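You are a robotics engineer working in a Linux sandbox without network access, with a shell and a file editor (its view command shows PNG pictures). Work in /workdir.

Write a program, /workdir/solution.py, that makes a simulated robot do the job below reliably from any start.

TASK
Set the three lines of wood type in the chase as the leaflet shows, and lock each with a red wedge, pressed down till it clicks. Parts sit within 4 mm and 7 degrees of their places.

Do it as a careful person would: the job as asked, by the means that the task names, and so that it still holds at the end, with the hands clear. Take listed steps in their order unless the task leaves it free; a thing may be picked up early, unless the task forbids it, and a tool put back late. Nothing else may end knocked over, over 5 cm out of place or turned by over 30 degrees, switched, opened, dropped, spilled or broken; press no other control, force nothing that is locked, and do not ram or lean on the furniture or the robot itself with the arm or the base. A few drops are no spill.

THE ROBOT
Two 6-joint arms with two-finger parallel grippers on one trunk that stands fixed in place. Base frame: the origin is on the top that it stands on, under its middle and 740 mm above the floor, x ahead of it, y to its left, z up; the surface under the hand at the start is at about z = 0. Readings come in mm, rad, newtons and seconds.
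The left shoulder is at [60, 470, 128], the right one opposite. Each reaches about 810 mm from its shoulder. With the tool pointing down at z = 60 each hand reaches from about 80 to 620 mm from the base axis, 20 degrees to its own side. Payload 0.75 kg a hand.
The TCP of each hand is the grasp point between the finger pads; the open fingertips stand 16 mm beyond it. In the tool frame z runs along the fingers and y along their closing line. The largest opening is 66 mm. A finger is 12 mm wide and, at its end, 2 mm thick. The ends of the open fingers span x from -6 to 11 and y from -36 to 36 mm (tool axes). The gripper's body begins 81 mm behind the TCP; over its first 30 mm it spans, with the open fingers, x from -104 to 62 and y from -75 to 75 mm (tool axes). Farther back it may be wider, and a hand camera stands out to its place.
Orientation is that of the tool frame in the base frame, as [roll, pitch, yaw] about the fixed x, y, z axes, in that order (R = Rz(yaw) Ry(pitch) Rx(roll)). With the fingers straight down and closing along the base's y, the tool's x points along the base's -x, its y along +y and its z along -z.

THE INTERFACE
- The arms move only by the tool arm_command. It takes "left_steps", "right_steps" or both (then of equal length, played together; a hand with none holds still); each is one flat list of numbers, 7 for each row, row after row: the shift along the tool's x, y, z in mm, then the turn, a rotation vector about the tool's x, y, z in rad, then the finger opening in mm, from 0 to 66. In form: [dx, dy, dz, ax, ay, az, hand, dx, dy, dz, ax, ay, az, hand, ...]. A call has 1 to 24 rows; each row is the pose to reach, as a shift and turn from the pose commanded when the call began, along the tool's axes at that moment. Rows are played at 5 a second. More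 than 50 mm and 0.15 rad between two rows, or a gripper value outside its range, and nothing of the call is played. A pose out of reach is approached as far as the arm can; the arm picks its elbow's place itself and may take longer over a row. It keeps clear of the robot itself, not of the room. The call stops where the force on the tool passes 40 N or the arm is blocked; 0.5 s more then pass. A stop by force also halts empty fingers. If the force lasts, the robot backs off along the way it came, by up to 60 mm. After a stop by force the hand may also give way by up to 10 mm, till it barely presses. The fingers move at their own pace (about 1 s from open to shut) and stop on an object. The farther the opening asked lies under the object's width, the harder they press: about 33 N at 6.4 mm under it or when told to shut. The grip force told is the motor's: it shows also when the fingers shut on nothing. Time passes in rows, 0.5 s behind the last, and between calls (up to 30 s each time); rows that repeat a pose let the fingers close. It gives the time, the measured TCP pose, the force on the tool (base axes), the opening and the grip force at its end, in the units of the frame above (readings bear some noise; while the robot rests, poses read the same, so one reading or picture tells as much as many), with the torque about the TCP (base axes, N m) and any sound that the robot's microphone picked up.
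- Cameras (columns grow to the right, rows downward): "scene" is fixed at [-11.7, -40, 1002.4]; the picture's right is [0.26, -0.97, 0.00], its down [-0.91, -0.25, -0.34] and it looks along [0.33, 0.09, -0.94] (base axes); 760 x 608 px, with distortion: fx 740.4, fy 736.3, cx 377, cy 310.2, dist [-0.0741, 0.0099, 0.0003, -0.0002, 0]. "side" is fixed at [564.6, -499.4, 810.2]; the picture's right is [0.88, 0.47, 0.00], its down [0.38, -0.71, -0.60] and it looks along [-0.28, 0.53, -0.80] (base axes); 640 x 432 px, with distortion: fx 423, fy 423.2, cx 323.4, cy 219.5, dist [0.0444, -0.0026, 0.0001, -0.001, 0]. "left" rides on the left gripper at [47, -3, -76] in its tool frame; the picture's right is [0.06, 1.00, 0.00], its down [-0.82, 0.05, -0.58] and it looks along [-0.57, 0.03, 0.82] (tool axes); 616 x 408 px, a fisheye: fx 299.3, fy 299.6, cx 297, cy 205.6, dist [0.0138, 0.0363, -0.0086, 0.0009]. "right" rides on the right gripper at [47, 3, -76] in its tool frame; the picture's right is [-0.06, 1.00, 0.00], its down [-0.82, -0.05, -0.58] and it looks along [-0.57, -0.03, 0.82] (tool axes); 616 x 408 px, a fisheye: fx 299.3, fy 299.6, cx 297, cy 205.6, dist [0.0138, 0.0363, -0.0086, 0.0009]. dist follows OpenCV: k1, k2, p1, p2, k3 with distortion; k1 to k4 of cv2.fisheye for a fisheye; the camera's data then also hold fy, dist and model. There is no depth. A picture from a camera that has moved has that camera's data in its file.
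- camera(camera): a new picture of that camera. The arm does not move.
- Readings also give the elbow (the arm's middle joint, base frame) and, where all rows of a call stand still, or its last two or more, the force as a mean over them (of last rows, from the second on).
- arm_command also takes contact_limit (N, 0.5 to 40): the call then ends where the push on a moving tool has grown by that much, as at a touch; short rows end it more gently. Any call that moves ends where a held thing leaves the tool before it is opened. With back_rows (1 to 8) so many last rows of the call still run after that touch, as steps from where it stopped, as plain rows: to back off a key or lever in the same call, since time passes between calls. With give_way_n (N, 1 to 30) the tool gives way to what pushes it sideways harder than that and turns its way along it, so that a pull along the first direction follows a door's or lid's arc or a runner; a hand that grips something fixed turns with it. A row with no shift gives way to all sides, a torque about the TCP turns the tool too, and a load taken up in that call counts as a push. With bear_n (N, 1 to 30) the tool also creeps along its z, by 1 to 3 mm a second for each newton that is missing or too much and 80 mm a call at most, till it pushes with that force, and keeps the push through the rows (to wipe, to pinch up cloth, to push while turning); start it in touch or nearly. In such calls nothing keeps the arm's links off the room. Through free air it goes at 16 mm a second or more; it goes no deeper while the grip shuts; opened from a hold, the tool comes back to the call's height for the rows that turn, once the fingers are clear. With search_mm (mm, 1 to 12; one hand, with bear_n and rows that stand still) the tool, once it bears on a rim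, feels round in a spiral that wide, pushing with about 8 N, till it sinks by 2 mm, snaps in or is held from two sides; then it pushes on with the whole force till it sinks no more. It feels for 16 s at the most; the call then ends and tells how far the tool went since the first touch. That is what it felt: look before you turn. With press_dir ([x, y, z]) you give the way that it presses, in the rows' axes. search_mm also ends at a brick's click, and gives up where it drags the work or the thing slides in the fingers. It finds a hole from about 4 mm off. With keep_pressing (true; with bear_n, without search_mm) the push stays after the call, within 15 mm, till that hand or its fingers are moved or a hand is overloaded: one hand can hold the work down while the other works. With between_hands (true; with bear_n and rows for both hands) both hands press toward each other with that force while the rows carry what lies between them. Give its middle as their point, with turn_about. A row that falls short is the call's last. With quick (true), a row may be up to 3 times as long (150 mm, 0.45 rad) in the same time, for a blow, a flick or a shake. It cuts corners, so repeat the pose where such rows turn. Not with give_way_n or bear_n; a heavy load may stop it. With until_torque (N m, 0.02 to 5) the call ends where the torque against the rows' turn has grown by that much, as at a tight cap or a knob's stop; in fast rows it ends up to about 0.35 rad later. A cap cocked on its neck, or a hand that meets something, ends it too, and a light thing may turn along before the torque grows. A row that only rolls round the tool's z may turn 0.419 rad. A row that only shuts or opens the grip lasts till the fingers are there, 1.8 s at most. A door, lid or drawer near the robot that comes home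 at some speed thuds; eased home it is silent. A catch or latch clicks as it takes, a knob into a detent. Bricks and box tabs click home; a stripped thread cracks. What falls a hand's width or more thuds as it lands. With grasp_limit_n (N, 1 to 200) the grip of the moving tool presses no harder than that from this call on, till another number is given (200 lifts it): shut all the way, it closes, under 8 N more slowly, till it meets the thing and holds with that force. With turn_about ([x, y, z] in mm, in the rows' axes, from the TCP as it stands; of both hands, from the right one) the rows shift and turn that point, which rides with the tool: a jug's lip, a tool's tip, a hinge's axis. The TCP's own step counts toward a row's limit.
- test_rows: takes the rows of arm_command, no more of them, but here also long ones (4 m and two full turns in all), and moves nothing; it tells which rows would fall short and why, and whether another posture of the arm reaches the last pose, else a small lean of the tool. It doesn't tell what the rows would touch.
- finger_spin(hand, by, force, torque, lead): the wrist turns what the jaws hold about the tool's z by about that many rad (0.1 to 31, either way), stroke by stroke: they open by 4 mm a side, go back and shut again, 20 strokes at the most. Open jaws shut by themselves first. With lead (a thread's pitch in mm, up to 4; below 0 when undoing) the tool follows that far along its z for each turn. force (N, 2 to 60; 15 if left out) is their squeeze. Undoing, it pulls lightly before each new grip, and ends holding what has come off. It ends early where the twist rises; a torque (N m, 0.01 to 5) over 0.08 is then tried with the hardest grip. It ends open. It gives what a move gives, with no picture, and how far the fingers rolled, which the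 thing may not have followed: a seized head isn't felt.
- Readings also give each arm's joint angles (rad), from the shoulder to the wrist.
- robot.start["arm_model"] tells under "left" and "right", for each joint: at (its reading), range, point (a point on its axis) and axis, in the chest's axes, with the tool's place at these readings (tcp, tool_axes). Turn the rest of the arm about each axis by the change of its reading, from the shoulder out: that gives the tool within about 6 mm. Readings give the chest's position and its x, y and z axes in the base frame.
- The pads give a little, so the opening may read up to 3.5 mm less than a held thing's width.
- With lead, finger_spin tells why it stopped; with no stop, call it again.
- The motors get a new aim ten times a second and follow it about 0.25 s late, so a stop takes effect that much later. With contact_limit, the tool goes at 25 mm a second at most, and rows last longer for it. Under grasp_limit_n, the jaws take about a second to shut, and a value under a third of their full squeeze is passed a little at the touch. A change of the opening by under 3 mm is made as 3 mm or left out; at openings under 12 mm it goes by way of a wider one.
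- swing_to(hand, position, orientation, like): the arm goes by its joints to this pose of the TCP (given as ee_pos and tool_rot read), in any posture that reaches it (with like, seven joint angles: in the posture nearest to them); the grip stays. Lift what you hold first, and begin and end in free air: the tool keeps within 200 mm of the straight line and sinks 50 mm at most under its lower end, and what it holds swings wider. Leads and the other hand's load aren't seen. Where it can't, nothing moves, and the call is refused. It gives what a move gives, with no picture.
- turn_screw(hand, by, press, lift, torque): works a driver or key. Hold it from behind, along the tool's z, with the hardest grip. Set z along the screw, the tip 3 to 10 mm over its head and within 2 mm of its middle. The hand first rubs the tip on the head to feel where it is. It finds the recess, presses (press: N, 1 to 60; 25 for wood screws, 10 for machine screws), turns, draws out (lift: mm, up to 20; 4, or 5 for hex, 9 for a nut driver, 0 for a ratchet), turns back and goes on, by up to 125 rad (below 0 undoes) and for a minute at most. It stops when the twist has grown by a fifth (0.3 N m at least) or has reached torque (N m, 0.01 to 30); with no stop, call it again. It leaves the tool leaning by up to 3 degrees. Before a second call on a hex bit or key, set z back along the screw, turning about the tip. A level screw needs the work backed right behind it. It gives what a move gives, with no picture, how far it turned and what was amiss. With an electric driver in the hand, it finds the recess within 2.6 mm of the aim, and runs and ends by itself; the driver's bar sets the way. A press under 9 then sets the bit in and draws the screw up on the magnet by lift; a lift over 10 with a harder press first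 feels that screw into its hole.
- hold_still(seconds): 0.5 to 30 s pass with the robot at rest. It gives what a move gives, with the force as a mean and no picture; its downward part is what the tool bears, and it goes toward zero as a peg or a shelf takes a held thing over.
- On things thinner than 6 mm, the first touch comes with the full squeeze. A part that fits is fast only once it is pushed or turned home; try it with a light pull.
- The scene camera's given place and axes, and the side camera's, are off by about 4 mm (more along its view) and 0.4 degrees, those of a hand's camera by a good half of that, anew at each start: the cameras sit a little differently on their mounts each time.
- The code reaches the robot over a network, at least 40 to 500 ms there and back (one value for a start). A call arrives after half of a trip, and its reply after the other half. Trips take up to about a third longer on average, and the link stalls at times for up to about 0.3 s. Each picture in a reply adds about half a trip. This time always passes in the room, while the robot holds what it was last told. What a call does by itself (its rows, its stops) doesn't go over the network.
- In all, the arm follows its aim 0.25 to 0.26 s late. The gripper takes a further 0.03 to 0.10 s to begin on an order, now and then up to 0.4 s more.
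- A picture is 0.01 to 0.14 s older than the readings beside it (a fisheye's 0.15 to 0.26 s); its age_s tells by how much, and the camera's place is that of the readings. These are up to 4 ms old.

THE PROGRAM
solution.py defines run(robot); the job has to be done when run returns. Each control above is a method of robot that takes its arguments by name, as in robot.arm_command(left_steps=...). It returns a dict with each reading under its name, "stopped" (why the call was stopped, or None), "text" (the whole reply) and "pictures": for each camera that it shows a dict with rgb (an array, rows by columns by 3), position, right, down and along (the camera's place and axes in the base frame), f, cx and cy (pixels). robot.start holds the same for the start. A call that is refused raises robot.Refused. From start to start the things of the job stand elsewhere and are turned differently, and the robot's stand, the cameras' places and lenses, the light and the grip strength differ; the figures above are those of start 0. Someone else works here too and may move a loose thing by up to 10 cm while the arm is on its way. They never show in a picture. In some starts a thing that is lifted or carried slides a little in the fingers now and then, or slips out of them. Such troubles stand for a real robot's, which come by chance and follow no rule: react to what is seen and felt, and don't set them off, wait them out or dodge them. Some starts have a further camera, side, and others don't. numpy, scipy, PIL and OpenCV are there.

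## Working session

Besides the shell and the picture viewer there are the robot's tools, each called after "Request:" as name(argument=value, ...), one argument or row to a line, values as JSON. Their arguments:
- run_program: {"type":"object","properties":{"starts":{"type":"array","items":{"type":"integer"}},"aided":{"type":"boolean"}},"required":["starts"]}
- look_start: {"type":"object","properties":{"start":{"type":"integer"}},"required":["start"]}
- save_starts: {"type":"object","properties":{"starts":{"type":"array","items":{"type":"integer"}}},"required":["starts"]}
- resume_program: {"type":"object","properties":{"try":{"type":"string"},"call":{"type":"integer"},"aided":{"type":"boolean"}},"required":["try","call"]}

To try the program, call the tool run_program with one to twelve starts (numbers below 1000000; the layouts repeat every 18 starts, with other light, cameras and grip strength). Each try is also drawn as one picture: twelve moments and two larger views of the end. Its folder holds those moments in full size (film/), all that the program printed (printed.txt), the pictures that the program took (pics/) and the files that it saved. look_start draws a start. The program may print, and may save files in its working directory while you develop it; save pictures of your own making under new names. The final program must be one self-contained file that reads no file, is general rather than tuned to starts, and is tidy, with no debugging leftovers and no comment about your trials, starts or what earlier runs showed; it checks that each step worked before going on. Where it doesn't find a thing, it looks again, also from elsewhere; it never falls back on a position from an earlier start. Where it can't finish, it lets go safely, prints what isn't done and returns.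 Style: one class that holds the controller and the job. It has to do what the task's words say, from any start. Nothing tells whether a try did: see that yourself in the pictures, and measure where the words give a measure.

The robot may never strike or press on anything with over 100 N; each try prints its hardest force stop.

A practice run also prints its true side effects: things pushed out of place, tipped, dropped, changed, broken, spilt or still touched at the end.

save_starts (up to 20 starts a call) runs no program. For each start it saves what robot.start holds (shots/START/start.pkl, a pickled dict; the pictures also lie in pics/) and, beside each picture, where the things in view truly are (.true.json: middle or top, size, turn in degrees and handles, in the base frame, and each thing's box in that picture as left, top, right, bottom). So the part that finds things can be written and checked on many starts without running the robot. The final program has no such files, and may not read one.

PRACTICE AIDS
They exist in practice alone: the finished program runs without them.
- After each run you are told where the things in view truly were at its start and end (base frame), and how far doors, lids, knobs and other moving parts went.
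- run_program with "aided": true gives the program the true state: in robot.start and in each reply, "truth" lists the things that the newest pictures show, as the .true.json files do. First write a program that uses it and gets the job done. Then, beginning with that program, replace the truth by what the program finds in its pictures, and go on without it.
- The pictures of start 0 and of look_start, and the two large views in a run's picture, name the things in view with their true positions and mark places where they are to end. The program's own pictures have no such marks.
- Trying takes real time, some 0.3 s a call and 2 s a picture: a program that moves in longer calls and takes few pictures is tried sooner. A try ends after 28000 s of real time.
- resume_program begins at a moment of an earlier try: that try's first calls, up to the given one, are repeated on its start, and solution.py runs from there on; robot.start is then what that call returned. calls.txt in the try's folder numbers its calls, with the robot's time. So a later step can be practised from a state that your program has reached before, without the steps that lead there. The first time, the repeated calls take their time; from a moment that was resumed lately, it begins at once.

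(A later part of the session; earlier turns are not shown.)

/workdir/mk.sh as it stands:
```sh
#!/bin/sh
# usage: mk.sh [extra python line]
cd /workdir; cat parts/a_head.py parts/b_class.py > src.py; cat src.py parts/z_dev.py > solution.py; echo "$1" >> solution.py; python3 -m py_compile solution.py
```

```bash
cd /workdir; sed -n 860,1290p src.py
```

```text
        """The chase's edges beside which a camera sees the floor or the table, and not a part."""
        eye = self.between(self.chase, camera, state)[:3, 3]
        edges = chase_edges(eye)
        rays = edges[:, :3] + 2.5 * edges[:, 6:9] - eye
        return edges[~self.hidden(camera, self.chase, eye + rays * (FLOOR - eye[Z]) / rays[:, Z:], state)]

    def glyph_sight(self, view, part, face, reach):
        """Finds a block's face near that pose before the camera."""
        angles = (-0.24, -0.12, 0, 0.12, 0.24) if reach > 4 else (0,)
        score, _, face = search_glyphs(view, face, (part.kind,), reach, angles)[0]
        sight = align_glyph(view, face, part.kind) if score > 0.5 else None
        if sight is None or sight.score < 0.8:
            return None
        return Record(body=part, outlier=np.inf, **vars(sight))

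    def fitting(self, view, camera, sight, state):
        """Those of a sight's edge points that lie on the estimated edges."""
        pixels = project(view, self.between(camera, sight.body, state), sight.points)
        return sight.found[abs(sight.weights @ (pixels - sight.pixels).ravel()) < 1.6 * sight.outlier]

    def track(self, view, camera, bodies, state):
        """Looks for bodies ever nearer to the estimate. Gives their sights and the filter's update."""
        known, doubts, sights = {}, {}, {}
        for body in bodies:
            motion = self.motion(camera, body, self.state, known)
            sigma = np.sqrt(np.diag(motion @ self.cov @ motion.T))
            doubts[id(body)] = 3 * np.hypot(sigma[:3].max(), sigma[5] * (70 if body is self.chase else 10))
        for stage in range(4):
            for body in bodies:
                frame, doubt = self.between(camera, body, state), doubts[id(body)]
                reach = max(3, int(min(doubt * view.focal[0] / norm(frame[:3, 3]) + 4, 16) / 1.8 ** stage))
                if body is self.chase:
                    sights[id(body)] = self.edge_sight(view, camera, body, self.bare_edges(camera, state), reach, state)
                elif body.kind == "wedge" and self.is_near(frame):
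                    edges = wedge_edges(view, frame)
                    if body.parent is self.chase:
                        edges = edges[apply(self.between(self.chase, body, state), edges[:, :3])[:, Z] > WALL + 1]
                    sights[id(body)] = self.edge_sight(view, camera, body, edges, reach, state)
                elif stage < 2 and not sights.get(id(body)) and self.in_plain_view(view, camera, body, state):
                    sights[id(body)] = self.glyph_sight(view, body, frame @ shift(0, 0, FACE), int(min(doubt + 3, 18)))
            state, cov = self.fuse(view, camera, [sight for sight in sights.values() if sight], state)
        return sights, state, cov

    def observe(self, view, camera, guesses=()):
        """Updates the filter with all that a picture shows, but without the chase if its edges do not fit."""
        def support(trial):
            sight = trial[0][id(self.chase)]
            fitting = self.fitting(view, camera, sight, trial[1]) if sight else ()
            if len(fitting) < 18 or count_ends(fitting) < 0.4 * count_ends(sight.sought):
                return 0
            return len(fitting) / len(sight.sought)

        parts = [part for part in self.parts if part.tracked]
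        trial = max((self.track(view, camera, parts + [self.chase], guess) for guess in (self.state, *guesses)),
                    key=support)
        self.chase.sighted = support(trial) > 0.6
        if not self.chase.sighted and trial[0][id(self.chase)]:
            trial = self.track(view, camera, parts, self.state)
        sights, state, self.cov = trial
        self.state = state
        for part in self.parts:
            sight = sights.get(id(part))
            part.sighted = bool(sight) and (part.kind != "wedge" or len(self.fitting(view, camera, sight, state)) >= 8)
            part.expected = self.in_plain_view(view, camera, part, self.state)

    def measure_fingers(self, view, arm):
        """The fingertips show how the camera sits on the hand."""
        state, edges = self.state, finger_edges(arm.width)
        for reach in (4, 3) if arm.finger_looks else (18, 9, 5, 3):
            sight = self.edge_sight(view, arm.camera, arm.tool, edges, reach, state)
            if sight is None:
                return
            state, cov = self.fuse(view, arm.camera, [sight], state)
        if len(self.fitting(view, arm.camera, sight, state)) >= 32:
            self.state, self.cov = state, cov
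            arm.finger_looks += 1

    def guess_chase(self, view, camera, sweep):
        """Estimates that put the chase where its pattern shows within that sweep, or a line beside that."""
        angles = np.arange(-sweep, sweep + 1, 8) / 200
        frame = search_chase(view, self.between(camera, self.chase) @ shift(0, 0, 8), sweep, angles)[1]
        points = np.array([(60, 0, 8), (-60, 0, 8), (0, 60, 8), (0, -60, 8)])
        for line in (0, -1, 1):
            sight = Record(body=self.chase, points=points, pixels=project(view, frame, points + (0, line * PITCH, -8)),
                           weights=np.eye(8) / 2, outlier=np.inf)
            yield self.fuse(view, camera, [sight], self.state)[0]

    def take_picture(self, arm):
        view = make_view(self.robot.camera(camera=arm.name)["pictures"][arm.name])
        if arm.finger_looks < 4 and not arm.held:
            self.measure_fingers(view, arm)
        mask_fingers(view, self.between(arm.camera, arm.tool), arm.width)
        return view

    def look(self, arm, sweep=0, fallen=None):
        """Takes a picture with a hand's camera and brings the map up to date. A kind of part may have fallen."""
        view = self.take_picture(arm)
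        self.observe(view, arm.camera, self.guess_chase(view, arm.camera, sweep) if sweep else ())
        if arm.calibrated:
            self.find_wedges(view, arm.camera, fallen == "wedge")
            self.tally()
            if fallen in GLYPHS:
                self.find_fallen(view, arm.camera, fallen)
            self.find_blocks(view, arm.camera)
            self.settle_levels()
        return view

    def look_at_chase(self, arm):
        """Tells whether the chase, or the type in it, is seen where it was."""
        self.loosen(self.chase, 0.3 * self.LOOSE)
        self.look(arm)
        return self.chase.sighted or sum(self.sits_well(slot) for slot in self.slots if slot.done) > 2

    def follow_chase(self, arm):
        """Looks for a chase that has been moved: from high above and from several sides, then all over the table."""
        middle = self.place(self.chase)[:3, 3]
        self.loosen(self.chase, (40, 40, 0, 0, 0, 0.3))
        for offset in ((0, 0, 0), (-50, 60, 0), (-50, -60, 0), (50, 0, 0)):
            if self.view_from(arm, middle + offset, 270):
                self.look(arm, sweep=128)
                if self.chase.sighted:
                    return
        self.restart(self.chase, None, *self.spot_chase())
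        raise RuntimeError("the chase is not where it was")

    def tally(self):
        """Drops the loose parts that are no longer where they were."""
        for part in self.parts:
            if part.sighted:
                part.seen, part.missed = part.seen + 1, 0
            elif part.expected and part.parent is None:
                part.missed += 1
                if part.missed >= min(part.seen, 2):
                    self.forget(part)

    def is_known(self, camera, point):
        """Whether the line of sight to a point at the height of the faces runs into a part on the map."""
        ray = point - self.place(camera)[:3, 3]
        return self.hidden(camera, None, [point - 11 * ray / ray[Z]], self.state)[0]

    def is_in_chase(self, point, margin=0):
        return (abs(apply(inv(self.place(self.chase)), point)[:2]) < np.add(OUTER, margin)).all()

    def is_in_work_area(self, point):
        far = LEAFLET_FOOT + 15 if abs(point[Y] - self.leaflet_y) < LEAFLET_HALF + 15 else 640
        return 60 < point[X] < far and abs(point[Y]) < TABLE_HALF

    def add_block(self, view, camera, kind, face, sigma):
        """Puts a block on the map, if a second look at the picture bears it out; face is its pose in the room."""
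        part = self.add_part(kind, face @ shift(0, 0, -FACE), sigma)
        sight = (self.in_plain_view(view, camera, part, self.state)
                 and self.glyph_sight(view, part, inv(self.place(camera)) @ face, 2))
        if sight:
            self.state, self.cov = self.fuse(view, camera, [sight], self.state)
        else:
            self.forget(part)

    def find_blocks(self, view, camera):
        """Looks for blocks that stand face up and are not on the map."""
        eye = self.place(camera)
        for spot in dark_spots(view, eye, BOARD + size_of("E")[Z] / 2 + FACE - 0.5):
            if (not self.is_in_work_area(spot) or self.is_known(camera, spot) or self.is_in_chase(spot)
                    or unit(eye[:3, 3] - spot)[Z] < 0.62):
                continue
            match = read_block(view, inv(eye) @ shift(*spot), 19)
            point = match and (eye @ match[1])[:3, 3]
            if match and not self.is_known(camera, point) and not self.is_in_chase(point):
                match = read_block(view, match[1], 5, least=0.8)
                if match:
                    self.add_block(view, camera, match[0], eye @ match[1], self.STANDING)

    def find_fallen(self, view, camera, kind):
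        """Looks for a block that may lie on the chase, on its side or aslant."""
        def is_new(point):
            pixel = project(view, inv(eye), point)
            return self.is_in_work_area(point) and all(norm(pixel - other) > radius for other, radius in taken)

        eye, taken = self.place(camera), []
        for part in self.parts:
            if part.sighted or part.kind == kind:
                face = self.between(camera, part) @ shift(0, 0, FACE)
                taken.append((project(view, face, (0, 0, 0)), size_of(part.kind)[X] / 2 * pixels_per_mm(view, face)))
        matches = [read_fallen(view, eye, spot, kind) for spot in filter(is_new, dark_spots(view, eye, 25))]
        for score, face in sorted(matches, key=lambda match: -match[0]):
            if score > 1.25 and is_new(face[:3, 3]) and (read_block(view, inv(eye) @ face, 5) or (kind,))[0] == kind:
                frame = self.landed(kind, face @ shift(0, 0, -FACE), eye)
                return self.add_block(view, camera, kind, frame @ shift(0, 0, FACE), self.FALLEN)

    def find_upturned(self, view, camera, kind, point):
        """Looks round a point for a block that lies face down."""
        eye, size = self.place(camera), size_of(kind)
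        plane = inv(eye) @ shift(*point[:2], BOARD + size[Z])
        score, top = search_outline(view, plane, size, 90, np.arange(30) * np.pi / 30)
        frame = self.landed(kind, eye @ top @ spin(Y, np.pi) @ shift(0, 0, size[Z] / 2), eye)
        if score > 0.45 and self.is_in_work_area(frame[:3, 3]) and not self.is_known(camera, (eye @ top)[:3, 3]):
            self.see_outline(view, camera, self.add_part(kind, frame, self.FALLEN))

    def see_outline(self, view, camera, part):
        """Tracks a block that does not stand face up by its plain upper side. Tells whether that was seen."""
        frame = self.place(part)
        turn = squared(spin(Z, -heading(frame)) @ frame)
        size = abs(turn[:3, :3]) @ size_of(part.kind)
        top = inv(turn) @ shift(0, 0, size[Z] / 2)
        score, found = search_outline(view, self.between(camera, part) @ top, size, 14, np.arange(-5, 6) * 0.05)
        if score > 0.36:
            sight = Record(body=part, points=apply(top, MARKS), pixels=project(view, found, MARKS),
                           weights=np.eye(8) / 2, outlier=np.inf)
            self.state, self.cov = self.fuse(view, camera, [sight], self.state)
        return score > 0.36

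    def landed(self, kind, frame, eye):
        """A part's pose moved along the line of sight to the level on which it most likely lies."""
        ray = frame[:3, 3] - eye[:3, 3]
        return shift(*ray * (np.mean(self.levels_at(frame[:3, 3])) - underside(kind, frame)) / ray[Z]) @ frame

    def levels_at(self, point):
        """The lowest and the highest level on which a loose part may lie there."""
        return (FLOOR, SKYLINE - 5) if self.is_in_chase(point) else (0, BOARD)

    def find_wedges(self, view, camera, on_chase):
        eye, to_chase = self.place(camera), inv(self.place(self.chase))
        for outline in red_outlines(view):
            middle = unproject(view, eye, [outline.middle], BOARD + 8)[0]
            at_red_end = self.is_in_chase(middle) and apply(to_chase, middle)[X] < RED_FROM + 6
            middle = unproject(view, eye, [outline.middle], np.mean(self.levels_at(middle)) + 11)[0]
            distance = norm(middle - eye[:3, 3])
            wedges = [part for part in self.parts if part.kind == "wedge"]
            if (not 380 < outline.area * (distance / view.focal[0]) ** 2 < 1400 or distance > 330
                    or not self.is_in_work_area(middle) or at_red_end):
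                continue
            pixels = [project(view, self.between(camera, wedge), (0, 0, 0)) for wedge in wedges]
            wedge = next((wedge for wedge, pixel in zip(wedges, pixels)
                          if norm(pixel - outline.middle) < 0.8 * np.sqrt(outline.area)), None)
            if wedge is None and (on_chase or not self.is_in_chase(middle)):
                rim = unproject(view, eye, outline.pixels, middle[Z])[:, :2]
                x, y = np.linalg.svd(rim - rim.mean(0), full_matrices=False)[2][0]
                sightings = [(view, eye, outline.pixels)]
                misfit, frame = fit_wedge(sightings, middle, np.arctan2(-x, y), self.levels_at(middle))[0]
                if misfit < 1.5:
                    wedge = self.add_part("wedge", frame, self.STANDING)
                    wedge.seen = 0
            if wedge and wedge.parent is None:
                wedge.sighted |= not wedge.tracked
                wedge.outlines = wedge.outlines[-3:] + [(view, eye, outline.pixels)]

    # ------------------------------------------------------------------------------------ moving

    @staticmethod
    def read_pose(reply, name):
        return pose(Rotation.from_euler("xyz", reply[name + "_tool_rot"]).as_matrix(), reply[name + "_ee_pos"])

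    def note_pose(self, arm, read):
        """Takes over a read pose. The farther the arm has gone, the less its old slack tells."""
        q = inverse(inv(arm.stand.base) @ read)
        kept, index = np.exp(-norm(q - arm.links.q) / 0.4 - 0.02), arm.tool.index
        arm.links.q = q
        self.state[index] *= kept
        self.cov[index] *= kept
        self.cov[:, index] *= kept
        self.cov[index, index] += (1 - kept ** 2) * self.SLACK ** 2

    def solver(self, arm):
        """A function that gives the joint readings at which the tool truly has a pose."""
        before, after = inv(self.place(arm.stand)), inv(self.between(arm.links, arm.tool))
        errors = self.state[arm.links.index]

        def joints(tool, least_bend=0.2):
            q = inverse(before @ tool @ after, least_bend)
            return q - joint_errors(q - errors[:6]) @ errors
        return joints

    def command(self, arm, rows):
        """Plays rows. Where they end early, the command is only roughly known till the next free move."""
        reply = self.robot.arm_command(**{arm.name + "_steps": np.ravel(rows).tolist()})
        self.note_pose(arm, self.read_pose(reply, arm.name))
        arm.width, arm.force, arm.parked = reply[arm.name + "_gripper_width"], reply[arm.name + "_ft_force"], False
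        self.clicked |= any(sound in str(reply.get("heard")) for sound in ("snap", "click"))
        trouble = reply["stopped"] or ("out of reach" in reply["text"] and "a pose was out of reach")
        if trouble:
            arm.aim, arm.trust = arm.links.q + (0 if reply["stopped"] else friction(arm.links.q)[0]), 1.0
        if arm.held and arm.width < arm.opening + 2:
            part, arm.held = arm.held, None
            self.forget(part)
            raise RuntimeError(f"the {part.kind} slipped out of the fingers")
        if trouble:
            raise RuntimeError(f"the {arm.name} arm was held up: {trouble}")

    def drive(self, arm, path, touching=False):
        """Plays a path of joint angles, with each joint's command ahead of it by that joint's friction."""
        last, aims = arm.links.q, [arm.aim]
        for q in path:
            sag, band = friction(q)
            lead = np.clip(arm.lead + (q - last) / 0.0015, -1, 1)
            if len(aims) > 1 and abs(lead - arm.lead)[1:3].max() > 0.8:
                aims += aims[-1:] * 2       # time for the shoulder or the elbow to get to where it turns back
            arm.lead, last = lead, q
            aim = q + sag + arm.lead * band
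            step = twist_of(inv(forward(aims[-1])) @ forward(aim))
            count = int(max(norm(step[:3]) / 45, norm(step[3:]) / 0.135, abs(aim - aims[-1]).max() / 0.2)) + 1
            aims += list(np.linspace(aims[-1], aim, count + 1)[1:])
        aims = aims[1:] + aims[-1:]
        for chunk in np.array_split(aims, (len(aims) + 21) // 22):
            back, arm.aim = inv(forward(arm.aim)), chunk[-1]
            self.command(arm, [np.r_[twist_of(back @ forward(aim)), arm.opening] for aim in chunk])
            if abs(arm.links.q - chunk[-1]).max() > 0.2:
                arm.aim, arm.trust = arm.links.q + friction(arm.links.q)[0], 1.0
                raise RuntimeError(f"the {arm.name} arm did not follow its path")
        if not touching:
            arm.aim, arm.trust = arm.aim + arm.trust * (arm.links.q + sag + arm.lead * band - arm.aim), 0.25

    def straight(self, arm, poses, step):
        """Joint angles along straight lines through these poses of the tool."""
        joints, path = self.solver(arm), []
        for start, end in zip(poses, poses[1:]):
            twist = twist_of(inv(start) @ end)
            count = int(max(norm(twist[:3]), 250 * norm(twist[3:])) / step) + 1
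            path += [joints(start @ nudge(twist * (i + 1) / count)) for i in range(count)]
        return path

    def move(self, arm, *goals, step=7, touching=False):
        self.drive(arm, self.straight(arm, (self.place(arm.tool),) + goals, step), touching)

    def tip_error(self, arm, goal):
        """The way from the fingertips to where they are at the goal: across and along their closing line, and up."""
        way = apply(goal, (0, 0, TIP + 6)) - apply(self.place(arm.tool), (0, 0, TIP + 6))
        return apply(spin(Z, -heading(goal)), way)

    def lower(self, arm, *goals, spare=0, **options):
        """A move down that must not end on anything, unless within spare of the goal. Gives the pose to stay at."""
        self.move(arm, *goals, **options)
        short = -self.tip_error(arm, goals[-1])[Z]
        if short < (4.5 if arm.force[Z] > 10 else 7):
            return goals[-1]
        if short > spare:
            raise RuntimeError(f"the {arm.name} hand met something on its way down")
        return raised(goals[-1], short + 1)

    def correct(self, arm, goal, tolerance):
        """Moves again till the tool is that near to the goal."""
        for _ in range(3):
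            if (abs(self.tip_error(arm, goal)) > tolerance).any():
                self.move(arm, goal)

    def lowest(self, arm, tool):
        """The height of the lowest point of the fingertips and what they hold."""
        tips = apply(tool, TIP_CORNERS * (1, 1.6, 1))[:, Z].min()
        return min(tips, underside(arm.held.kind, tool @ self.between(arm.tool, arm.held))) if arm.held else tips

    def travel(self, arm, goal, opening=None):
        """Takes an arm to a goal, once the other one is out of its way."""
        for other in self.arms:
            if other is not arm and not other.parked:
                self.park(other)
        self.swing(arm, goal, opening)

    def swing(self, arm, goal, opening):
        """Goes up, across in joint space by the clearest of several arcs, and down to the goal."""
        start, joints = self.place(arm.tool), self.solver(arm)
        above = [raised(tool, max(SKYLINE + 28 - self.lowest(arm, tool), 8)) for tool in (start, goal)]
        ends = [joints(tool, 0.3) for tool in above]
        shares = np.linspace(0, 1, int(abs(ends[1] - ends[0]).max() / 0.12) + 5)
        shares = (shares + (1 - np.cos(np.pi * shares)) / 2)[:, None] / 2
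        before, after = self.place(arm.stand), self.between(arm.links, arm.tool)

        def arc(bow):
            return ends[0] + shares * (ends[1] - ends[0]) + np.sin(np.pi * shares) * (0, bow[0], bow[1], 0, 0, 0)

        def risk(q):
            tool = before @ forward(q + joint_errors(q) @ self.state[arm.links.index]) @ after
            return max(room_depth(tool, q, self.leaflet_y) + 15, 0) + 3 * max(SKYLINE + 22 - self.lowest(arm, tool), 0)

        bow = min(self.BOWS, key=lambda bow: 10 * norm(bow) + sum(map(risk, arc(bow)[1:-1])))
        rise = self.straight(arm, (start, above[0]), 14)
        if arm.trust == 1 or opening not in (None, arm.opening) and self.lowest(arm, start) < SKYLINE + 3:
            self.drive(arm, rise)
            rise = []
        arm.opening = arm.opening if opening is None else opening
        self.drive(arm, rise + list(arc(bow)[1:]) + self.straight(arm, (above[1], goal), 7))

    def park(self, arm):
        self.swing(arm, shift(200, 430 * arm.side, 250) @ spin(Y, np.pi), None if arm.held else WIDE)
        arm.parked = True

    def set_fingers(self, arm, opening):
        """Sends the fingers to an opening and gives them time to get there."""
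        arm.opening = opening
        for _ in range(3):
            self.command(arm, [[0] * 6 + [opening]] * 2)
            if arm.width > opening - 1.5:
                return

    def relax(self, arm):
        """Takes the push off the arm, so that it stays where it is when the fingers open."""
        q = arm.links.q
        sag, band = friction(q)
        aim = q + sag + np.clip(arm.aim - q - sag, -0.7 * band, 0.7 * band)
        step = twist_of(inv(forward(arm.aim)) @ forward(aim))
        arm.lead = (aim - q - sag) / band
        count, arm.aim = int(max(norm(step[:3]) / 20, norm(step[3:]) / 0.1)) + 1, aim
        self.command(arm, [np.r_[step * (i + 1) / count, arm.opening] for i in range(count)])

    # ------------------------------------------------------------------------------------ planning

    def effort(self, joints, tool, rise=0):
        """How awkward a pose of the tool is; infinite where it, or the pose that far above it, is out of reach."""
        postures = np.array([joints(tool), joints(raised(tool, rise))])
        margins = np.minimum(postures - JOINT_LOW, JOINT_HIGH - postures).min(0)
        depth = room_depth(tool, postures[1], self.leaflet_y) if margins.min() > 0 else np.inf
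        if depth > 25:
            return np.inf
        lean = np.arccos(np.clip(-tool[Z, Z], -1, 1))
        return (4 * lean ** 2 + 0.5 * max(-tool[Z, X], 0) + 0.5 * np.square(np.maximum(1 - margins / 0.25, 0)).sum()
                + 0.2 * max(depth + 6, 0))

    @staticmethod
    def mistrust(arm, tool):
        """A cost for a pose of the tool that is like those at which steps have failed."""
        return 3 * sum((abs(inv(tool) @ other - EYE) < (0.25, 0.25, 0.25, 25)).all() for other in arm.failed)

    def view_from(self, arm, point, distance, yaws=np.arange(12) * np.pi / 6, slant=0.2):
        """Brings a hand's camera to that distance from a point. Tells whether the arm can do so."""
        ahead = arm.camera.base[:3, 3] + distance * np.array([-np.sin(slant), 0, np.cos(slant)])
        joints = self.solver(arm)
        tools = [flat(*point, yaw) @ spin(Y, np.pi + lean) @ shift(*-ahead)
                 for yaw in yaws for lean in (0, -0.25, 0.25, -0.5)]
        costs = [self.effort(joints, tool) + 0.3 * abs(joints(tool) - arm.links.q).max() + 2 * self.mistrust(arm, tool)
                 if self.lowest(arm, tool) > SKYLINE + 10 else np.inf for tool in tools]
        if min(costs) > 4.5:
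            return False
        tool, attempt = tools[int(np.argmin(costs))], self.attempt
        self.attempt = arm, tool
```

```bash
cd /workdir; sed -n 1290,1620p src.py
```

```text
        self.attempt = arm, tool
        self.travel(arm, tool, None if arm.held else WIDE)
        self.attempt = attempt
        return True

    def obstacles(self, part):
        """Points along the top edges of the other parts and of the chase."""
        square = np.array([(x, y, 0) for x in np.linspace(-1, 1, 7) for y in np.linspace(-1, 1, 7)])
        clouds = [apply(self.place(self.chase), square * (*OUTER, 0) + (0, 0, WALL))]
        for other in self.parts:
            if other is not part:
                frame = self.place(other)
                upright = flat(*frame[:2, 3], apply(frame, corners_of(other.kind))[:, Z].max() - 1.5, heading(frame))
                extent = abs(inv(upright)[:3, :3] @ frame[:3, :3]) @ size_of(other.kind)
                clouds.append(apply(upright, square * extent / 2))
        return np.concatenate(clouds)

    @staticmethod
    def fit_fingers(tool, width, obstacles):
        """The opening at which the hand best keeps clear of the obstacles, and how far it still intrudes."""
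        points = apply(inv(tool), obstacles)
        depths = {opening: max(hand_depth(points, opening).max() + 1.5, 0) for opening in width + np.array([12, 9, 6])}
        opening = min(depths, key=lambda opening: depths[opening] - 0.25 * opening)
        return opening, depths[opening]

    def floor_at(self, kind, frame):
        """How low the fingertips may go beside a part."""
        return max(underside(kind, frame) + 3, WALL + 2.4 if self.is_in_chase(frame[:3, 3]) else 0)

    def grips(self, kind, start, goal):
        """Poses of the tool on a part, closing along its level y or else x axis, that suit its start and its goal."""
        across = spin(Z, np.pi / 2) if max(abs(start[Z, Y]), abs(goal[Z, Y])) > 0.7 else EYE
        rolls = [np.arctan2(-(frame @ across)[Z, X], frame[Z, Z]) for frame in (start, goal)]
        turn = (rolls[1] - rolls[0] + np.pi) % (2 * np.pi) - np.pi
        if abs(turn) > 2 or max(abs((frame @ across)[Z, Y]) for frame in (start, goal)) > 0.7:
            return
        leans = np.radians((-5, 0, 5)) + turn / 2 if abs(turn) > 1 else np.radians((0, -10, 10, -20, 20, -30, 30))
        floors = [self.floor_at(kind, frame) for frame in (start, goal)]
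        centre, depth = (0, 0, 4 if abs(turn) < 1 else 0), 6
        if kind == "wedge":
            centre, depth = ((-1.5, 0, 5), 4) if floors[1] > WALL else ((0, 0, 1), 4)
        for lean, flip in itertools.product(leans, (0, np.pi)):
            grip = (across @ shift(*centre) @ spin(Y, -lean - rolls[0]) @ spin(Z, flip) @ spin(Y, np.pi)
                    @ shift(-PAD, 0, depth - TIP))
            back = max((floor - apply(frame @ grip, TIP_CORNERS)[:, Z].min()) / -(frame @ grip)[Z, Z]
                       for frame, floor in zip((start, goal), floors))
            yield grip @ shift(0, 0, -max(back, 0))

    def best_carry(self, kind, start, goal, solvers, obstacles):
        """The easiest way to take a part from start to goal in one grip, or None."""
        best = None
        for grip in self.grips(kind, start, goal):
            for arm, joints in zip(self.arms, solvers):
                cost = self.effort(joints, start @ grip, 36)
                cost += self.effort(joints, goal @ grip, 38) if cost < np.inf else 0
                if cost < (best.cost if best else np.inf):
                    for tool in (start @ grip, goal @ grip):
                        intrusion = self.fit_fingers(tool, width_in(grip, kind), obstacles)[1]
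                        cost += 0.3 * intrusion + self.mistrust(arm, tool)
                    if best is None or cost < best.cost:
                        best = Record(cost=cost, arm=arm, grip=grip, goal=goal)
        return best

    def plan(self, part, slot):
        """The first carry of the easiest route to a slot, straight or by way of a free spot, or None."""
        kind, start = part.kind, self.place(part)
        solvers, obstacles = [self.solver(arm) for arm in self.arms], self.obstacles(part)

        def onward(frame, targets):
            carries = [(self.best_carry(kind, frame, goal, solvers, obstacles), rest) for goal, rest in targets]
            carries = [Record(**vars(carry), total=carry.cost + 2.5 + rest) for carry, rest in carries if carry]
            return min(carries, key=lambda carry: carry.total, default=None)

        goal = self.place(self.chase) @ slot.frame
        goals = [(goal, 0), (goal @ spin(Z, np.pi), 0)] if kind in ("flower", "wedge") else [(goal, 0)]
        direct = onward(start, goals) if start[Z, Z] > 0.7 else None
        if direct and direct.total < 5.5:
            return Record(**vars(direct), slot=slot)
        upright, lying = [], []
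        for frame in self.stands(part, EYE):
            carry = onward(frame, goals)
            upright += [(frame, carry.total)] if carry else []
        if start[Z, Z] < 0.7:
            for (frame, rest), side in itertools.product(upright, (-1, 1)):
                rolled = resting(kind, frame @ spin(Y, side * np.pi / 2), underside(kind, frame))
                if start[Z, Z] < -0.7 or rolled[Z, X] * start[Z, X] > 0:
                    carry = onward(rolled, [(frame, rest)])
                    lying += [(rolled, carry.total)] if carry else []
        relay = onward(start, upright + lying)
        if relay is None and start[Z, Z] < 0.7:     # no room to roll it over where it lies
            relay = onward(start, [(frame, 20) for frame in self.stands(part, start)])
        if direct and (relay is None or direct.total < relay.total):
            return Record(**vars(direct), slot=slot)
        return relay and Record(**vars(relay), slot=None)

    def reaches_slots(self, chase, solvers):
        """Whether the arms reach every open slot of a chase with that pose."""
        goals = [(slot.kind, chase @ slot.frame) for slot in self.slots if not slot.done]
        return all(any(self.effort(joints, goal @ grip, 38) < 3 for grip in self.grips(kind, goal, goal)
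                       for joints in solvers) for kind, goal in goals)

    def plan_slide(self):
        """Arm, grip and goal for sliding a chase that was pushed out of reach back toward its place, or None."""
        def moved(distance):
            return shift(*unit(way) * distance) @ start

        start, solvers = self.place(self.chase), [self.solver(arm) for arm in self.arms]
        way = self.home[:3, 3] - start[:3, 3]
        if norm(way) < 20 or self.reaches_slots(moved(-4), solvers):
            return None
        goal = moved(next((distance for distance in np.arange(25, norm(way), 5)
                           if self.reaches_slots(moved(distance - 25), solvers)), norm(way)))
        best, least = None, np.inf
        for x, side, lean, flip in itertools.product((0, -25, 25, -50), (-1, 1), np.arange(-3, 4) / 7, (0, np.pi)):
            wall = shift(x, side * PITCH / 2, FLOOR + 3 + 4 * abs(lean))
            grip = wall @ spin(Y, lean) @ spin(Z, flip) @ spin(Y, np.pi) @ shift(-PAD, 0, -TIP)
            for arm, joints in zip(self.arms, solvers):
                cost = abs(x) / 40 + self.mistrust(arm, start @ grip)
                cost += sum(self.effort(joints, chase @ grip, 35) for chase in (start, goal))
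                if cost < least and self.room_at((start @ wall)[:3, 3], None) > 48:
                    best, least = (arm, grip, goal), cost
        return best

    def map_free_spots(self, view):
        """Notes the places where the picture shows bare table or bare board."""
        grid = raster(400, 640, 0.25) + (280, 0, BOARD / 2)
        pixels = project(view, inv(view.stated), grid)
        colours = np.log(sample(cv2.GaussianBlur(view.image, (0, 0), 2), pixels) + 10)
        tint = colours[..., 0] - colours[..., 2]
        disc = cv2.getStructuringElement(cv2.MORPH_ELLIPSE, (17, 17))
        bare = ((cv2.morphologyEx(tint, cv2.MORPH_GRADIENT, disc) < 0.2)
                & (cv2.morphologyEx(colours[..., 1], cv2.MORPH_GRADIENT, disc) < 0.4)
                & (cv2.dilate(is_blind(view, pixels).astype(np.uint8), disc) == 0))
        green = colours[..., 1] > colours[..., 0] + 0.1
        self.spots = [np.r_[point[:2], 0] for point in grid[bare & green]]

    def map_board_spots(self):
        """Notes places on the boards: those where parts lie, drawn in from the rim toward their neighbours."""
        places = np.array([self.place(part)[:2, 3] for part in self.parts
                           if part.levelled and self.level_under(part.kind, self.place(part)) > 0])
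        for place in places:
            near = places[norm(places - place, axis=1) < 130]
            if len(near) > 2:
                self.spots.append(np.r_[(place + near.mean(0)) / 2, BOARD])

    def room_at(self, point, part):
        """How far a point is from the nearest part other than that one."""
        return min((norm(self.place(other)[:2, 3] - point[:2]) for other in self.parts if other is not part),
                   default=np.inf)

    def free_spots(self, part):
        """A few well spread spots clear of everything but that part: some for both arms, some near the part."""
        def for_both(spot):
            return np.hypot(spot[X] - 60, abs(spot[Y]) + 470) + 3 * max(205 + 0.27 * abs(spot[Y]) - spot[X], 0)

        def near(spot):
            return norm(spot - start) + max(260 - spot[X], 0)

        start, chosen = self.place(part)[:3, 3], []
        others = np.array([self.place(other)[:2, 3] for other in self.parts if other is not part] + [(0, 0)])
        for count, order in ((5, for_both), (9, near)):
            for spot in sorted(self.spots, key=order):
                if (len(chosen) < count and all(norm(spot - other) > 50 for other in chosen) and spot[X] > 150
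                        and norm(others - spot[:2], axis=1).min() > 55 and not self.is_in_chase(spot, 42)):
                    chosen.append(spot)
        return chosen

    def stands(self, part, like):
        """Poses of a part on the free spots, the same way up as in that pose."""
        rest = squared(spin(Z, -heading(like)) @ like)
        return [resting(part.kind, flat(*spot, yaw) @ rest, spot[Z])
                for spot in self.free_spots(part) for yaw in np.arange(8) * np.pi / 4]

    # ------------------------------------------------------------------------------------ handling

    def check_reach(self, arm, tool, part):
        if self.effort(self.solver(arm), tool, 30) == np.inf:
            raise RuntimeError(f"the {arm.name} arm does not reach far enough for the {part.kind}")

    def pick(self, arm, part, grip):
        """Looks at a part from just above, takes it, and lifts it."""
        width, fallen = width_in(grip, part.kind), self.has_fallen(part)
        if fallen and self.view_from(arm, self.place(part)[:3, 3], 175):    # the leaning hand would not see it well
            self.confirm(arm, part)
        for attempt in range(4):
            goal, top = self.place(part) @ grip, apply(self.place(part), corners_of(part.kind))[:, Z].max()
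            hover, self.attempt = raised(goal, max(SKYLINE, top) + 12 - self.lowest(arm, goal)), (arm, goal)
            self.check_reach(arm, goal, part)
            opening = self.fit_fingers(goal, width, self.obstacles(part))[0]
            if attempt == 0:
                self.travel(arm, hover, opening)
            else:
                arm.opening = opening
                self.move(arm, hover)
            if not fallen:
                self.confirm(arm, part)
            goal = self.place(part) @ grip
            if norm(self.tip_error(arm, goal)[:2]) < 4 and abs(twist_of(inv(goal) @ self.place(arm.tool))[5]) < 0.12:
                break
        else:
            raise RuntimeError(f"the hand did not come over the {part.kind}")
        goal = self.lower(arm, raised(goal, 14), goal, spare=top - 7 - self.lowest(arm, goal))
        self.correct(arm, goal, (2.5, 2.5, 1.8))
        self.set_fingers(arm, width - self.SQUEEZE)
        if not -5 < arm.width - width < 1.5:
            self.set_fingers(arm, opening)
            self.loosen(part, 5 * self.LOOSE)
            raise RuntimeError(f"the fingers missed the {part.kind}")
        start, held = self.place(part), self.between(arm.tool, part)
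        square = Rotation.align_vectors([(0, 1, 0)], [held[:3, :3] @ grip[:3, Y]])[0].as_matrix()
        self.restart(part, arm.tool, self.place(arm.tool) @ pose(square @ held[:3, :3], held[:3, 3] * (1, 0, 1)),
                     self.IN_HAND)
        arm.held, arm.source = part, start

    def confirm(self, arm, part):
        """Makes sure that a close picture shows the part, and that it is what it was taken for."""
        self.loosen(part, 2 * self.LOOSE)
        view = self.look(arm)
        if part.kind == "wedge":
            good = part.sighted or part.parent is self.chase
        elif part.sighted:
            face = self.between(arm.camera, part) @ shift(0, 0, FACE)
            kind, read = read_block(view, face, 8) or (None, face)
            good = kind == part.kind and (kind == "flower" or read[:3, X] @ face[:3, X] > 0.8)
        else:
            good = self.has_fallen(part) and self.see_outline(view, arm.camera, part)
            part.seen += good
        if not good:
            self.forget(part)
            self.find_blocks(view, arm.camera)
            raise RuntimeError(f"the {part.kind} is not where it was")

    def tool_for(self, arm, frame):
        """The pose of the tool that brings what it holds to that pose."""
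        return frame @ self.between(arm.held, arm.tool)

    def find_in_hand(self, arm):
        """Makes sure that the last picture showed the held part, or else looks for it farther off."""
        if not arm.held.sighted:
            self.loosen(arm.held, 4 * self.IN_HAND)
            self.look(arm)
        return arm.held.sighted

    def let_go(self, arm, parent, level, sigma):
        """Opens the fingers, rises, and looks at how the part has come to rest."""
        part = arm.held
        self.relax(arm)
        frame, arm.held = self.place(part), None
        self.restart(part, parent, resting(part.kind, frame, level), sigma)
        part.levelled, part.outlines = True, []
        self.set_fingers(arm, arm.opening + self.SQUEEZE + 8)
        tool = self.place(arm.tool)
        self.move(arm, raised(tool, SKYLINE + 12 - self.lowest(arm, tool)))
        if arm.width < arm.opening - 1.5:
            raise RuntimeError(f"the {arm.name} fingers did not open")
        self.look(arm)

    def put_down(self, arm, goal):
        """Stands the held part on a free spot."""
        part, level = arm.held, underside(arm.held.kind, goal)
        self.attempt = arm, self.tool_for(arm, goal)
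        self.travel(arm, self.tool_for(arm, raised(goal, SKYLINE + 8 - level)))
        self.loosen(part, self.IN_HAND)
        self.look(arm)
        self.find_in_hand(arm)
        if self.room_at(goal[:3, 3], part) < 30:
            raise RuntimeError("a spot is no longer free")
        self.lower(arm, self.tool_for(arm, raised(goal, 5)))
        self.move(arm, self.tool_for(arm, raised(goal, -2.5)), step=3, touching=True)
        self.let_go(arm, None, level, (2, 2, 0.3, 0.01, 0.01, 0.05))
        if not part.sighted and not self.has_fallen(part):
            self.forget(part)
            raise RuntimeError(f"the {part.kind} did not stay where it was put")

    def free_end(self, slot):
        """Where along its channel the type set before a slot ends."""
        if slot.before is None:
            return HALF_LENGTH
        return self.between(self.chase, slot.before.part)[X, 3] - size_of(slot.before.kind)[X] / 2

    def insert(self, arm, slot, goal):
        """Lowers the held part into its channel a little short of the slot, and slides it home."""
        part, wedge = arm.held, slot.kind == "wedge"
        turned = spin(Z, 0 if goal[:3, X] @ self.place(self.chase)[:3, X] > 0 else np.pi)

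        def tool_at(back, height):
            return self.tool_for(arm, self.place(self.chase) @ shift(-back, 0, height) @ slot.frame @ turned)

        def short():
            if wedge:
                return slot.frame[X, 3] - (self.free_end(slot) - HALF_LENGTH) / 2
            return max(slot.frame[X, 3] + size_of(slot.kind)[X] / 2 - self.free_end(slot), 0) + 3.5

        self.attempt = arm, tool_at(0, 0)
        self.travel(arm, tool_at(short(), SKYLINE + 4))
        self.loosen(part, self.IN_HAND)
        if not self.look_at_chase(arm):
            self.follow_chase(arm)
            self.check_reach(arm, tool_at(0, 0), part)
            self.travel(arm, tool_at(short(), SKYLINE + 4))
            self.look_at_chase(arm)
        if not self.find_in_hand(arm):
            raise RuntimeError(f"the {part.kind} sits askew in the fingers")
        ready = SKYLINE - 4 if wedge else WALL - FLOOR + 3
        self.lower(arm, tool_at(short(), SKYLINE - 1), tool_at(short(), ready + 4))
        self.loosen(part, 0.2 * self.IN_HAND)
        self.look(arm)
        self.move(arm, tool_at(short(), ready))
        self.correct(arm, tool_at(short(), ready), (1.8, 1.2, 3))
        self.clicked = False
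        if wedge:
            self.move(arm, tool_at(short(), 3), step=3.5, touching=True)
            self.push_home(arm, tool_at(short(), 0))
        else:
            self.lower(arm, tool_at(short(), 2), step=3.5, touching=True)
            for push in (2, 4, 6):
                self.move(arm, tool_at(-push, 1), step=2, touching=True)
                if self.between(self.chase, part)[X, 3] > slot.frame[X, 3] - 1.2:
                    break
        slot.part = part
        self.loosen(self.chase, self.LOOSE)
        for other in self.slots:
            if other.line == slot.line and other.part and other is not slot:
                self.loosen(other.part, np.array([0.7, 0.2, 0, 0, 0, 0.01]))
        level = max(underside(part.kind, self.place(part)), FLOOR) if wedge and not self.clicked else FLOOR
        part.tracked = not (wedge and self.clicked)
        self.let_go(arm, self.chase, level, (2, 1, 1.5, 0.02, 0.02, 0.03))

    def push_home(self, arm, tool):
        """Pushes down from a pose, ever harder, till a wedge clicks."""
        joints = self.solver(arm)
```

```bash
cd /workdir; sed -n 1620,1930p src.py
```

```text
        joints = self.solver(arm)
        for depth in range(0, 22, 2):
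            if self.clicked or arm.force[Z] > 32:
                return
            self.drive(arm, [joints(raised(tool, -depth))], touching=True)

    def slide_chase(self, arm, grip, goal):
        """Takes the chase by a wall between two channels and slides it over the table."""
        width = PITCH - 2 * HALF_WIDTH
        self.attempt = arm, self.place(self.chase) @ grip
        self.travel(arm, raised(self.place(self.chase) @ grip, 35), width + 16)
        if not self.look_at_chase(arm):
            return self.follow_chase(arm)
        tool = self.place(self.chase) @ grip
        self.lower(arm, raised(tool, 14), tool)
        self.correct(arm, tool, (4, 1.8, 1.5))
        self.set_fingers(arm, width - self.SQUEEZE)
        held = self.between(arm.tool, self.chase)
        if abs(arm.width - width) < 5:
            tool = goal @ inv(held)
            self.move(arm, tool, step=4, touching=True)
            lag = np.clip((tool - self.place(arm.tool))[:2, 3], -20, 20)
            self.move(arm, shift(*lag, 0) @ tool, step=4, touching=True)
        self.relax(arm)
        frame = self.place(arm.tool) @ held
        self.restart(self.chase, None, flat(*frame[:2, 3], 0, heading(frame)), (4, 4, 0, 0, 0, 0.05))
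        self.set_fingers(arm, width + 16)
        self.move(arm, raised(self.place(arm.tool), 35))
        self.view_from(arm, frame[:3, 3], 200)
        self.look(arm, sweep=32)
        if not self.chase.sighted:
            self.follow_chase(arm)

    def sits_well(self, slot):
        """Whether the last picture shows a slot's block in its place."""
        offset = inv(slot.frame) @ self.between(self.chase, slot.part)
        if slot.kind == "flower" and offset[X, X] < 0:
            offset = offset @ spin(Z, np.pi)
        return slot.part.sighted and (abs(twist_of(offset)) < (3.5, 2.5, 2.5, 0.1, 0.1, 0.1)).all()

    # ------------------------------------------------------------------------------------ the job

    def fixed_view(self, name):
        return make_view(self.robot.camera(camera=name)["pictures"][name])

    def overviews(self):
        """Pictures of the table's middle from one camera after another."""
        self.park_arms()
        for name in ("scene", "side"):
            if name in self.robot.start["pictures"]:
                yield self.fixed_view(name)
        for arm in self.arms:
            if self.view_from(arm, (320, 0, 0), 300):
                yield self.take_picture(arm)

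    def spot_chase(self):
        """Looks for the chase all over the table. Gives its rough pose and how unsure that is."""
        for view in self.overviews():
            score, frame = search_chase(view, inv(view.stated) @ shift(300, 0, 8), 180, np.arange(90) * np.pi / 45)
            if score > 0.6:
                frame, doubt = view.stated @ frame, 25 if view.fisheye else 7
                return flat(*frame[:2, 3], 0, heading(frame)), (doubt, doubt, 0, 0, 0, 0.04)
        raise RuntimeError("the chase was not found")

    def calibrate(self, arm):
        """Looks at the chase in several postures, which shows the arm's errors if the chase stays in place."""
        frame, sigma = self.spot_chase()
        if are_apart(frame, self.chase.base, sigma[X]):
            self.restart(self.chase, None, frame, sigma)
        before, middle, good = (self.state.copy(), self.cov.copy()), self.place(self.chase)[:3, 3], 0
        ahead, arm.finger_looks = np.arctan2(*(middle - arm.stand.base[:3, 3])[[Y, X]]), 0
        self.take_picture(arm)
        try:
            for distance, turn in self.CALIBRATION_VIEWS:
                if good < 5 and self.view_from(arm, middle, distance, ahead + turn + np.array([-0.3, 0, 0.3]), 0.27):
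                    self.look(arm, sweep=64)
                    good += self.chase.sighted
            if good < 2 or are_apart(frame, self.spot_chase()[0], sigma[X]):
                raise RuntimeError(f"the chase did not stay in view of the {arm.name} camera")
        except RuntimeError:
            self.state, self.cov = before
            raise
        arm.calibrated = True

    @staticmethod
    def tour(arm, offset=0, yaws=np.array([0, -0.4, 0.4])):
        """Views that cover the table on an arm's side."""
        rows = np.arange(190, 540, 80) + offset
        points = [(x, 140 + offset) for x in rows] + [(x, 370 + offset) for x in rows[::-1]]
        return [Record(arm=arm, point=(x, y * arm.side, SKYLINE), yaws=yaws, slant=0.2, near=False, blank=True)
                for x, y in points]

    def tour_round(self, point):
        """Views of a place and what lies round it: from above, aslant from all sides, and last from above again."""
        turns = np.arange(12) * np.pi / 6
        above = [(np.r_[point[:2] + offset, SKYLINE], turns, 0.2)
                 for offset in ((0, 0), (70, 0), (-70, 0), (0, 80), (0, -80))]
        aslant = [(apply(flat(*point[:2], 15, turn), (0, distance, 0)), turn + np.array([0, -0.3, 0.3]), 0.75)
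                  for distance in (0, 60) for turn in turns[[0, 3, 6, 9, 1, 4, 7, 10]]]
        return [Record(arm=self.nearest_arm(point), point=point, yaws=yaws, slant=slant, near=True, blank=blank)
                for views, blank in ((above + aslant, False), (above, True)) for point, yaws, slant in views]

    def survey(self, kind=None):
        """Takes the views that are due: those near a lost part while one is missing, others while all are."""
        def is_due(view):
            return len(self.loose(kind)) < (wanted if view.near else 1)

        wanted = sum(slot.kind == kind and slot.part is None for slot in self.slots)
        while self.views and is_due(self.views[0]):
            view = self.views.pop(0)
            if self.view_from(view.arm, view.point, 230, view.yaws, view.slant):
                picture = self.look(view.arm, fallen=kind if view.near else None)
                if view.blank and kind in GLYPHS and is_due(view):
                    self.find_upturned(picture, view.arm.camera, kind, view.point)

    def loose(self, kind):
        return [part for part in self.parts if part.kind == kind and part.parent is None]

    def nearest_arm(self, point):
        return min(self.arms, key=lambda arm: norm(point - arm.stand.base[:3, 3]))

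    def search(self, kind):
        """Gives the loose parts of a kind, those on the chase before all others, and looks for missing ones."""
        if kind in self.lost_at:
            self.views = self.tour_round(self.lost_at.pop(kind)) + [view for view in self.views if not view.near]
        self.survey(kind)
        parts = self.loose(kind)
        if not parts:
            raise LookupError(f"no {kind} was found")
        return [part for part in parts if self.is_in_chase(self.place(part)[:3, 3], 15)] or parts

    def inspect(self, wedge):
        """Looks at a wedge from its ends and sides till it is plain which way up it is."""
        wedge.outlines, wedge.tracked = [], False
        for turn in (0.5, 0, 1.5, 1, 0.25, 1.25):
            frame = self.place(wedge)
            arm, yaw = self.nearest_arm(frame[:3, 3]), heading(frame) + turn * np.pi
            if not self.view_from(arm, frame[:3, 3], 165, yaw + np.array([0, -0.25, 0.25]), 0.55):
                continue
            self.look(arm)
            if not any(part is wedge for part in self.parts):
                break
            if wedge.outlines:
                fits = fit_wedge(wedge.outlines, frame[:3, 3], heading(frame), self.levels_at(frame[:3, 3]))
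                best = fits[0][1]
                rival = next((misfit for misfit, other in fits if other[:3, Z] @ best[:3, Z] < 0.5), np.inf)
                if self.is_in_chase(best[:3, 3]):
                    self.restart(wedge, None, best, 0.4 * self.FALLEN)
                else:
                    self.restart(wedge, None, resting("wedge", best, self.level_under("wedge", best)),
                                 (3, 3, 1, 0.01, 0.01, 0.04))
                if len(wedge.outlines) > 1 and rival - fits[0][0] > 0.3 / len(wedge.outlines):
                    wedge.tracked = True
                    return
        self.forget(wedge)
        raise RuntimeError("a wedge could not be made out")

    def advance(self, slot):
        """Carries a part one step nearer to sitting in a slot."""
        self.empty_hands()
        slide = self.plan_slide()
        if slide:
            return self.slide_chase(*slide)
        for other in reversed(self.slots):
            if other.part and other.line == slot.line and other.frame[X, 3] < slot.frame[X, 3]:
                return self.take_out(other)
        parts = [slot.part] if slot.part else self.search(slot.kind)
        if slot.kind == "wedge" and not slot.part:
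            goal = (self.place(self.chase) @ slot.frame)[:3, 3]
            parts.sort(key=lambda part: (not part.tracked, part.seen < 2, norm(self.place(part)[:3, 3] - goal)))
            parts = parts[:1]
            if not parts[0].tracked:
                self.inspect(parts[0])
        plans = [(self.plan(part, slot), part) for part in parts]
        plan, part = min(plans, key=lambda pair: pair[0].total + 3 * (pair[1].seen < 2) if pair[0] else np.inf)
        if plan is None:
            raise RuntimeError(f"no arm can take the {slot.kind} to its place")
        self.pick(plan.arm, part, plan.grip)
        slot.part = None
        if plan.slot is None:
            self.put_down(plan.arm, plan.goal)
        else:
            self.insert(plan.arm, slot, plan.goal)
            if slot.kind == "wedge" and not self.clicked:
                self.press(plan.arm, part)
            slot.done = self.clicked if slot.kind == "wedge" else self.sits_well(slot)
            if not slot.done:
                raise RuntimeError(f"the {slot.kind} did not come to sit in its place")

    def take_out(self, slot):
        """Stands a slot's part aside, to make room in its line."""
        part, solvers, obstacles = slot.part, [self.solver(arm) for arm in self.arms], self.obstacles(slot.part)
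        carries = [self.best_carry(part.kind, self.place(part), goal, solvers, obstacles)
                   for goal in self.stands(part, EYE)]
        carry = min(filter(None, carries), key=lambda carry: carry.cost, default=None)
        if carry is None:
            raise RuntimeError(f"there is no room to stand the {part.kind} aside")
        self.pick(carry.arm, part, carry.grip)
        slot.part, slot.done = None, False
        self.put_down(carry.arm, carry.goal)

    def press(self, arm, wedge):
        """Presses a wedge down with the fingertips."""
        top = flat(*apply(self.place(wedge), (0, 0, WEDGE[Z] / 2)), heading(self.place(self.chase)))
        joints = self.solver(arm)
        goal = min((top @ spin(Y, lean) @ spin(Z, flip) @ spin(Y, np.pi) @ shift(-PAD, 0, -TIP)
                    for lean in (0, -0.15, 0.15, -0.3, 0.3, -0.5, 0.5) for flip in (0, np.pi)),
                   key=lambda tool: self.effort(joints, tool, 15) + abs(joints(tool) - arm.links.q).max())
        self.set_fingers(arm, 14)
        self.move(arm, raised(goal, 5))
        self.correct(arm, raised(goal, 4), (1.5, 2, 2.5))
        self.push_home(arm, goal)
        self.move(arm, raised(goal, 15))
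        self.set_fingers(arm, 42)
        self.loosen(wedge, (1, 0.3, 4, 0.02, 0.05, 0.02))
        self.look(arm)

    def persist(self, step, is_done, tries):
        """Repeats a step till it is done, and remembers the poses at which it failed."""
        trouble = None
        for _ in range(tries):
            try:
                self.attempt = None
                if not is_done():
                    step()
            except (RuntimeError, LinAlgError) as error:
                trouble = error
                if self.attempt:
                    self.attempt[0].failed.append(self.attempt[1])
        if not is_done():
            raise trouble or RuntimeError("the steps lead nowhere")

    def fill(self, slot):
        """Works on a slot till its part sits in it."""
        self.views = [view for offset, turn in ((-40, 1.2), (20, 0), (0, -1.2)) for arm in self.arms
                      for view in self.tour(arm, offset, np.array([0, -0.4, 0.4]) - turn * arm.side)]
        self.persist(lambda: self.advance(slot), lambda: slot.done, 20)

    def audit(self, slots):
        """Looks over the chase. A slot whose block is not seen in its place counts as open again."""
        unseen = [slot for slot in slots if slot.kind != "wedge"]
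        for slot in unseen:
            self.loosen(slot.part, self.LOOSE)
        for turn in (0, 1, 0.5, 1.5, 0.25, 1.25):
            if unseen:
                point = np.mean([self.place(slot.part)[:3, 3] for slot in unseen], axis=0)
                yaws = heading(self.place(self.chase)) + np.pi * (turn + 0.5) + np.array([0, -0.4, 0.4])
                if any(self.view_from(arm, point, 185, yaws, 0.45) and self.look_at_chase(arm)
                       for arm in sorted(self.arms, key=lambda arm: arm.parked)):
                    unseen = [slot for slot in unseen if not self.sits_well(slot)]
        for slot in unseen:
            slot.done = False

    def complete(self, slots):
        for _ in range(3):
            for slot in slots:
                self.fill(slot)
            self.audit(slots)
            if all(slot.done for slot in slots):
                return
        raise RuntimeError("the parts do not stay in their places")

    def empty_hands(self):
        """Stands what a failed step has left in a hand on a free spot, the same way up as it was found."""
        for arm in self.arms:
            if arm.held:
                joints, goals = self.solver(arm), self.stands(arm.held, arm.source)
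                goals += [] if self.is_in_chase(arm.source[:3, 3]) and goals else [arm.source]
                costs = [self.effort(joints, tool, 38) + self.mistrust(arm, tool)
                         for tool in (self.tool_for(arm, goal) for goal in goals)]
                self.put_down(arm, goals[int(np.argmin(costs))])

    def park_arms(self):
        for arm in self.arms:
            self.persist(lambda: self.park(arm), lambda: arm.parked, 3)

    def prepare(self):
        """Finds the leaflet, the chase and the parts, and calibrates the arms."""
        self.park_arms()
        view = self.fixed_view("scene")
        self.leaflet_y = search_leaflet(view)
        self.map_free_spots(view)
        self.home = self.spot_chase()[0]
        for arm in self.arms:
            self.persist(lambda: self.calibrate(arm), lambda: arm.calibrated, 4)
            self.views = self.tour(arm)
            self.persist(self.survey, lambda: not self.views, 4)
        self.map_board_spots()

    def let_all_go(self):
        self.persist(self.empty_hands, lambda: not any(arm.held for arm in self.arms), 8)

    def set_type(self):
        self.prepare()
        self.complete([slot for slot in self.slots if slot.kind != "wedge"])
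        self.complete(self.slots)

    def run(self):
        for stage in (self.set_type, self.let_all_go, self.park_arms):
            try:
                stage()
            except (RuntimeError, LookupError, LinAlgError, self.robot.Refused) as error:
                print("Stopped:", error)
        for slot in self.slots:
            if not slot.done:
                print(f"Not done: the {slot.kind} of line {slot.line}.")


def run(robot):
    Typesetter(robot).run()
```

```bash
cd /workdir; sed -i 's/"""Looks at a part from just above, takes it, and lifts it."""/"""Looks at a part from just above and takes it."""/' parts/b_class.py; ./mk.sh ""; cp src.py solution.py; python3 -m py_compile solution.py; python3 -m pyflakes solution.py 2>&1 | head; grep -n -i -E "DEV|open\(|truth|pickle|import " solution.py; awk 'length>120' solution.py | wc -l; sed -n 630,636p solution.py; md5sum solution.py
```

```text
python3.13: No module named pyflakes
7:import itertools
8:from types import SimpleNamespace as Record
10:import cv2
11:import numpy as np
12:from numpy.linalg import LinAlgError, inv, norm
13:from scipy.linalg import block_diag
14:from scipy.ndimage import gaussian_filter1d
15:from scipy.optimize import least_squares
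16:from scipy.spatial.transform import Rotation
0
    pixels = project(view, inv(view.stated), np.stack([LEAFLET_FOOT + 12 + LEAFLET_SLOPE * z, y, z], -1))
    light = np.log(sample(view.image, pixels).sum(2) + 30)
    detail = abs(cv2.GaussianBlur(light, (0, 0), 0.7) - cv2.GaussianBlur(light, (0, 0), 3))
    return y[0, np.convolve(np.minimum(detail, 0.1).mean(0), np.ones(205), "same").argmax()]

class Typesetter:
    """The controller and the job. A step that fails raises RuntimeError and is then planned anew."""
463cfe456c7bfd60e67591f128bedbd2  solution.py
```

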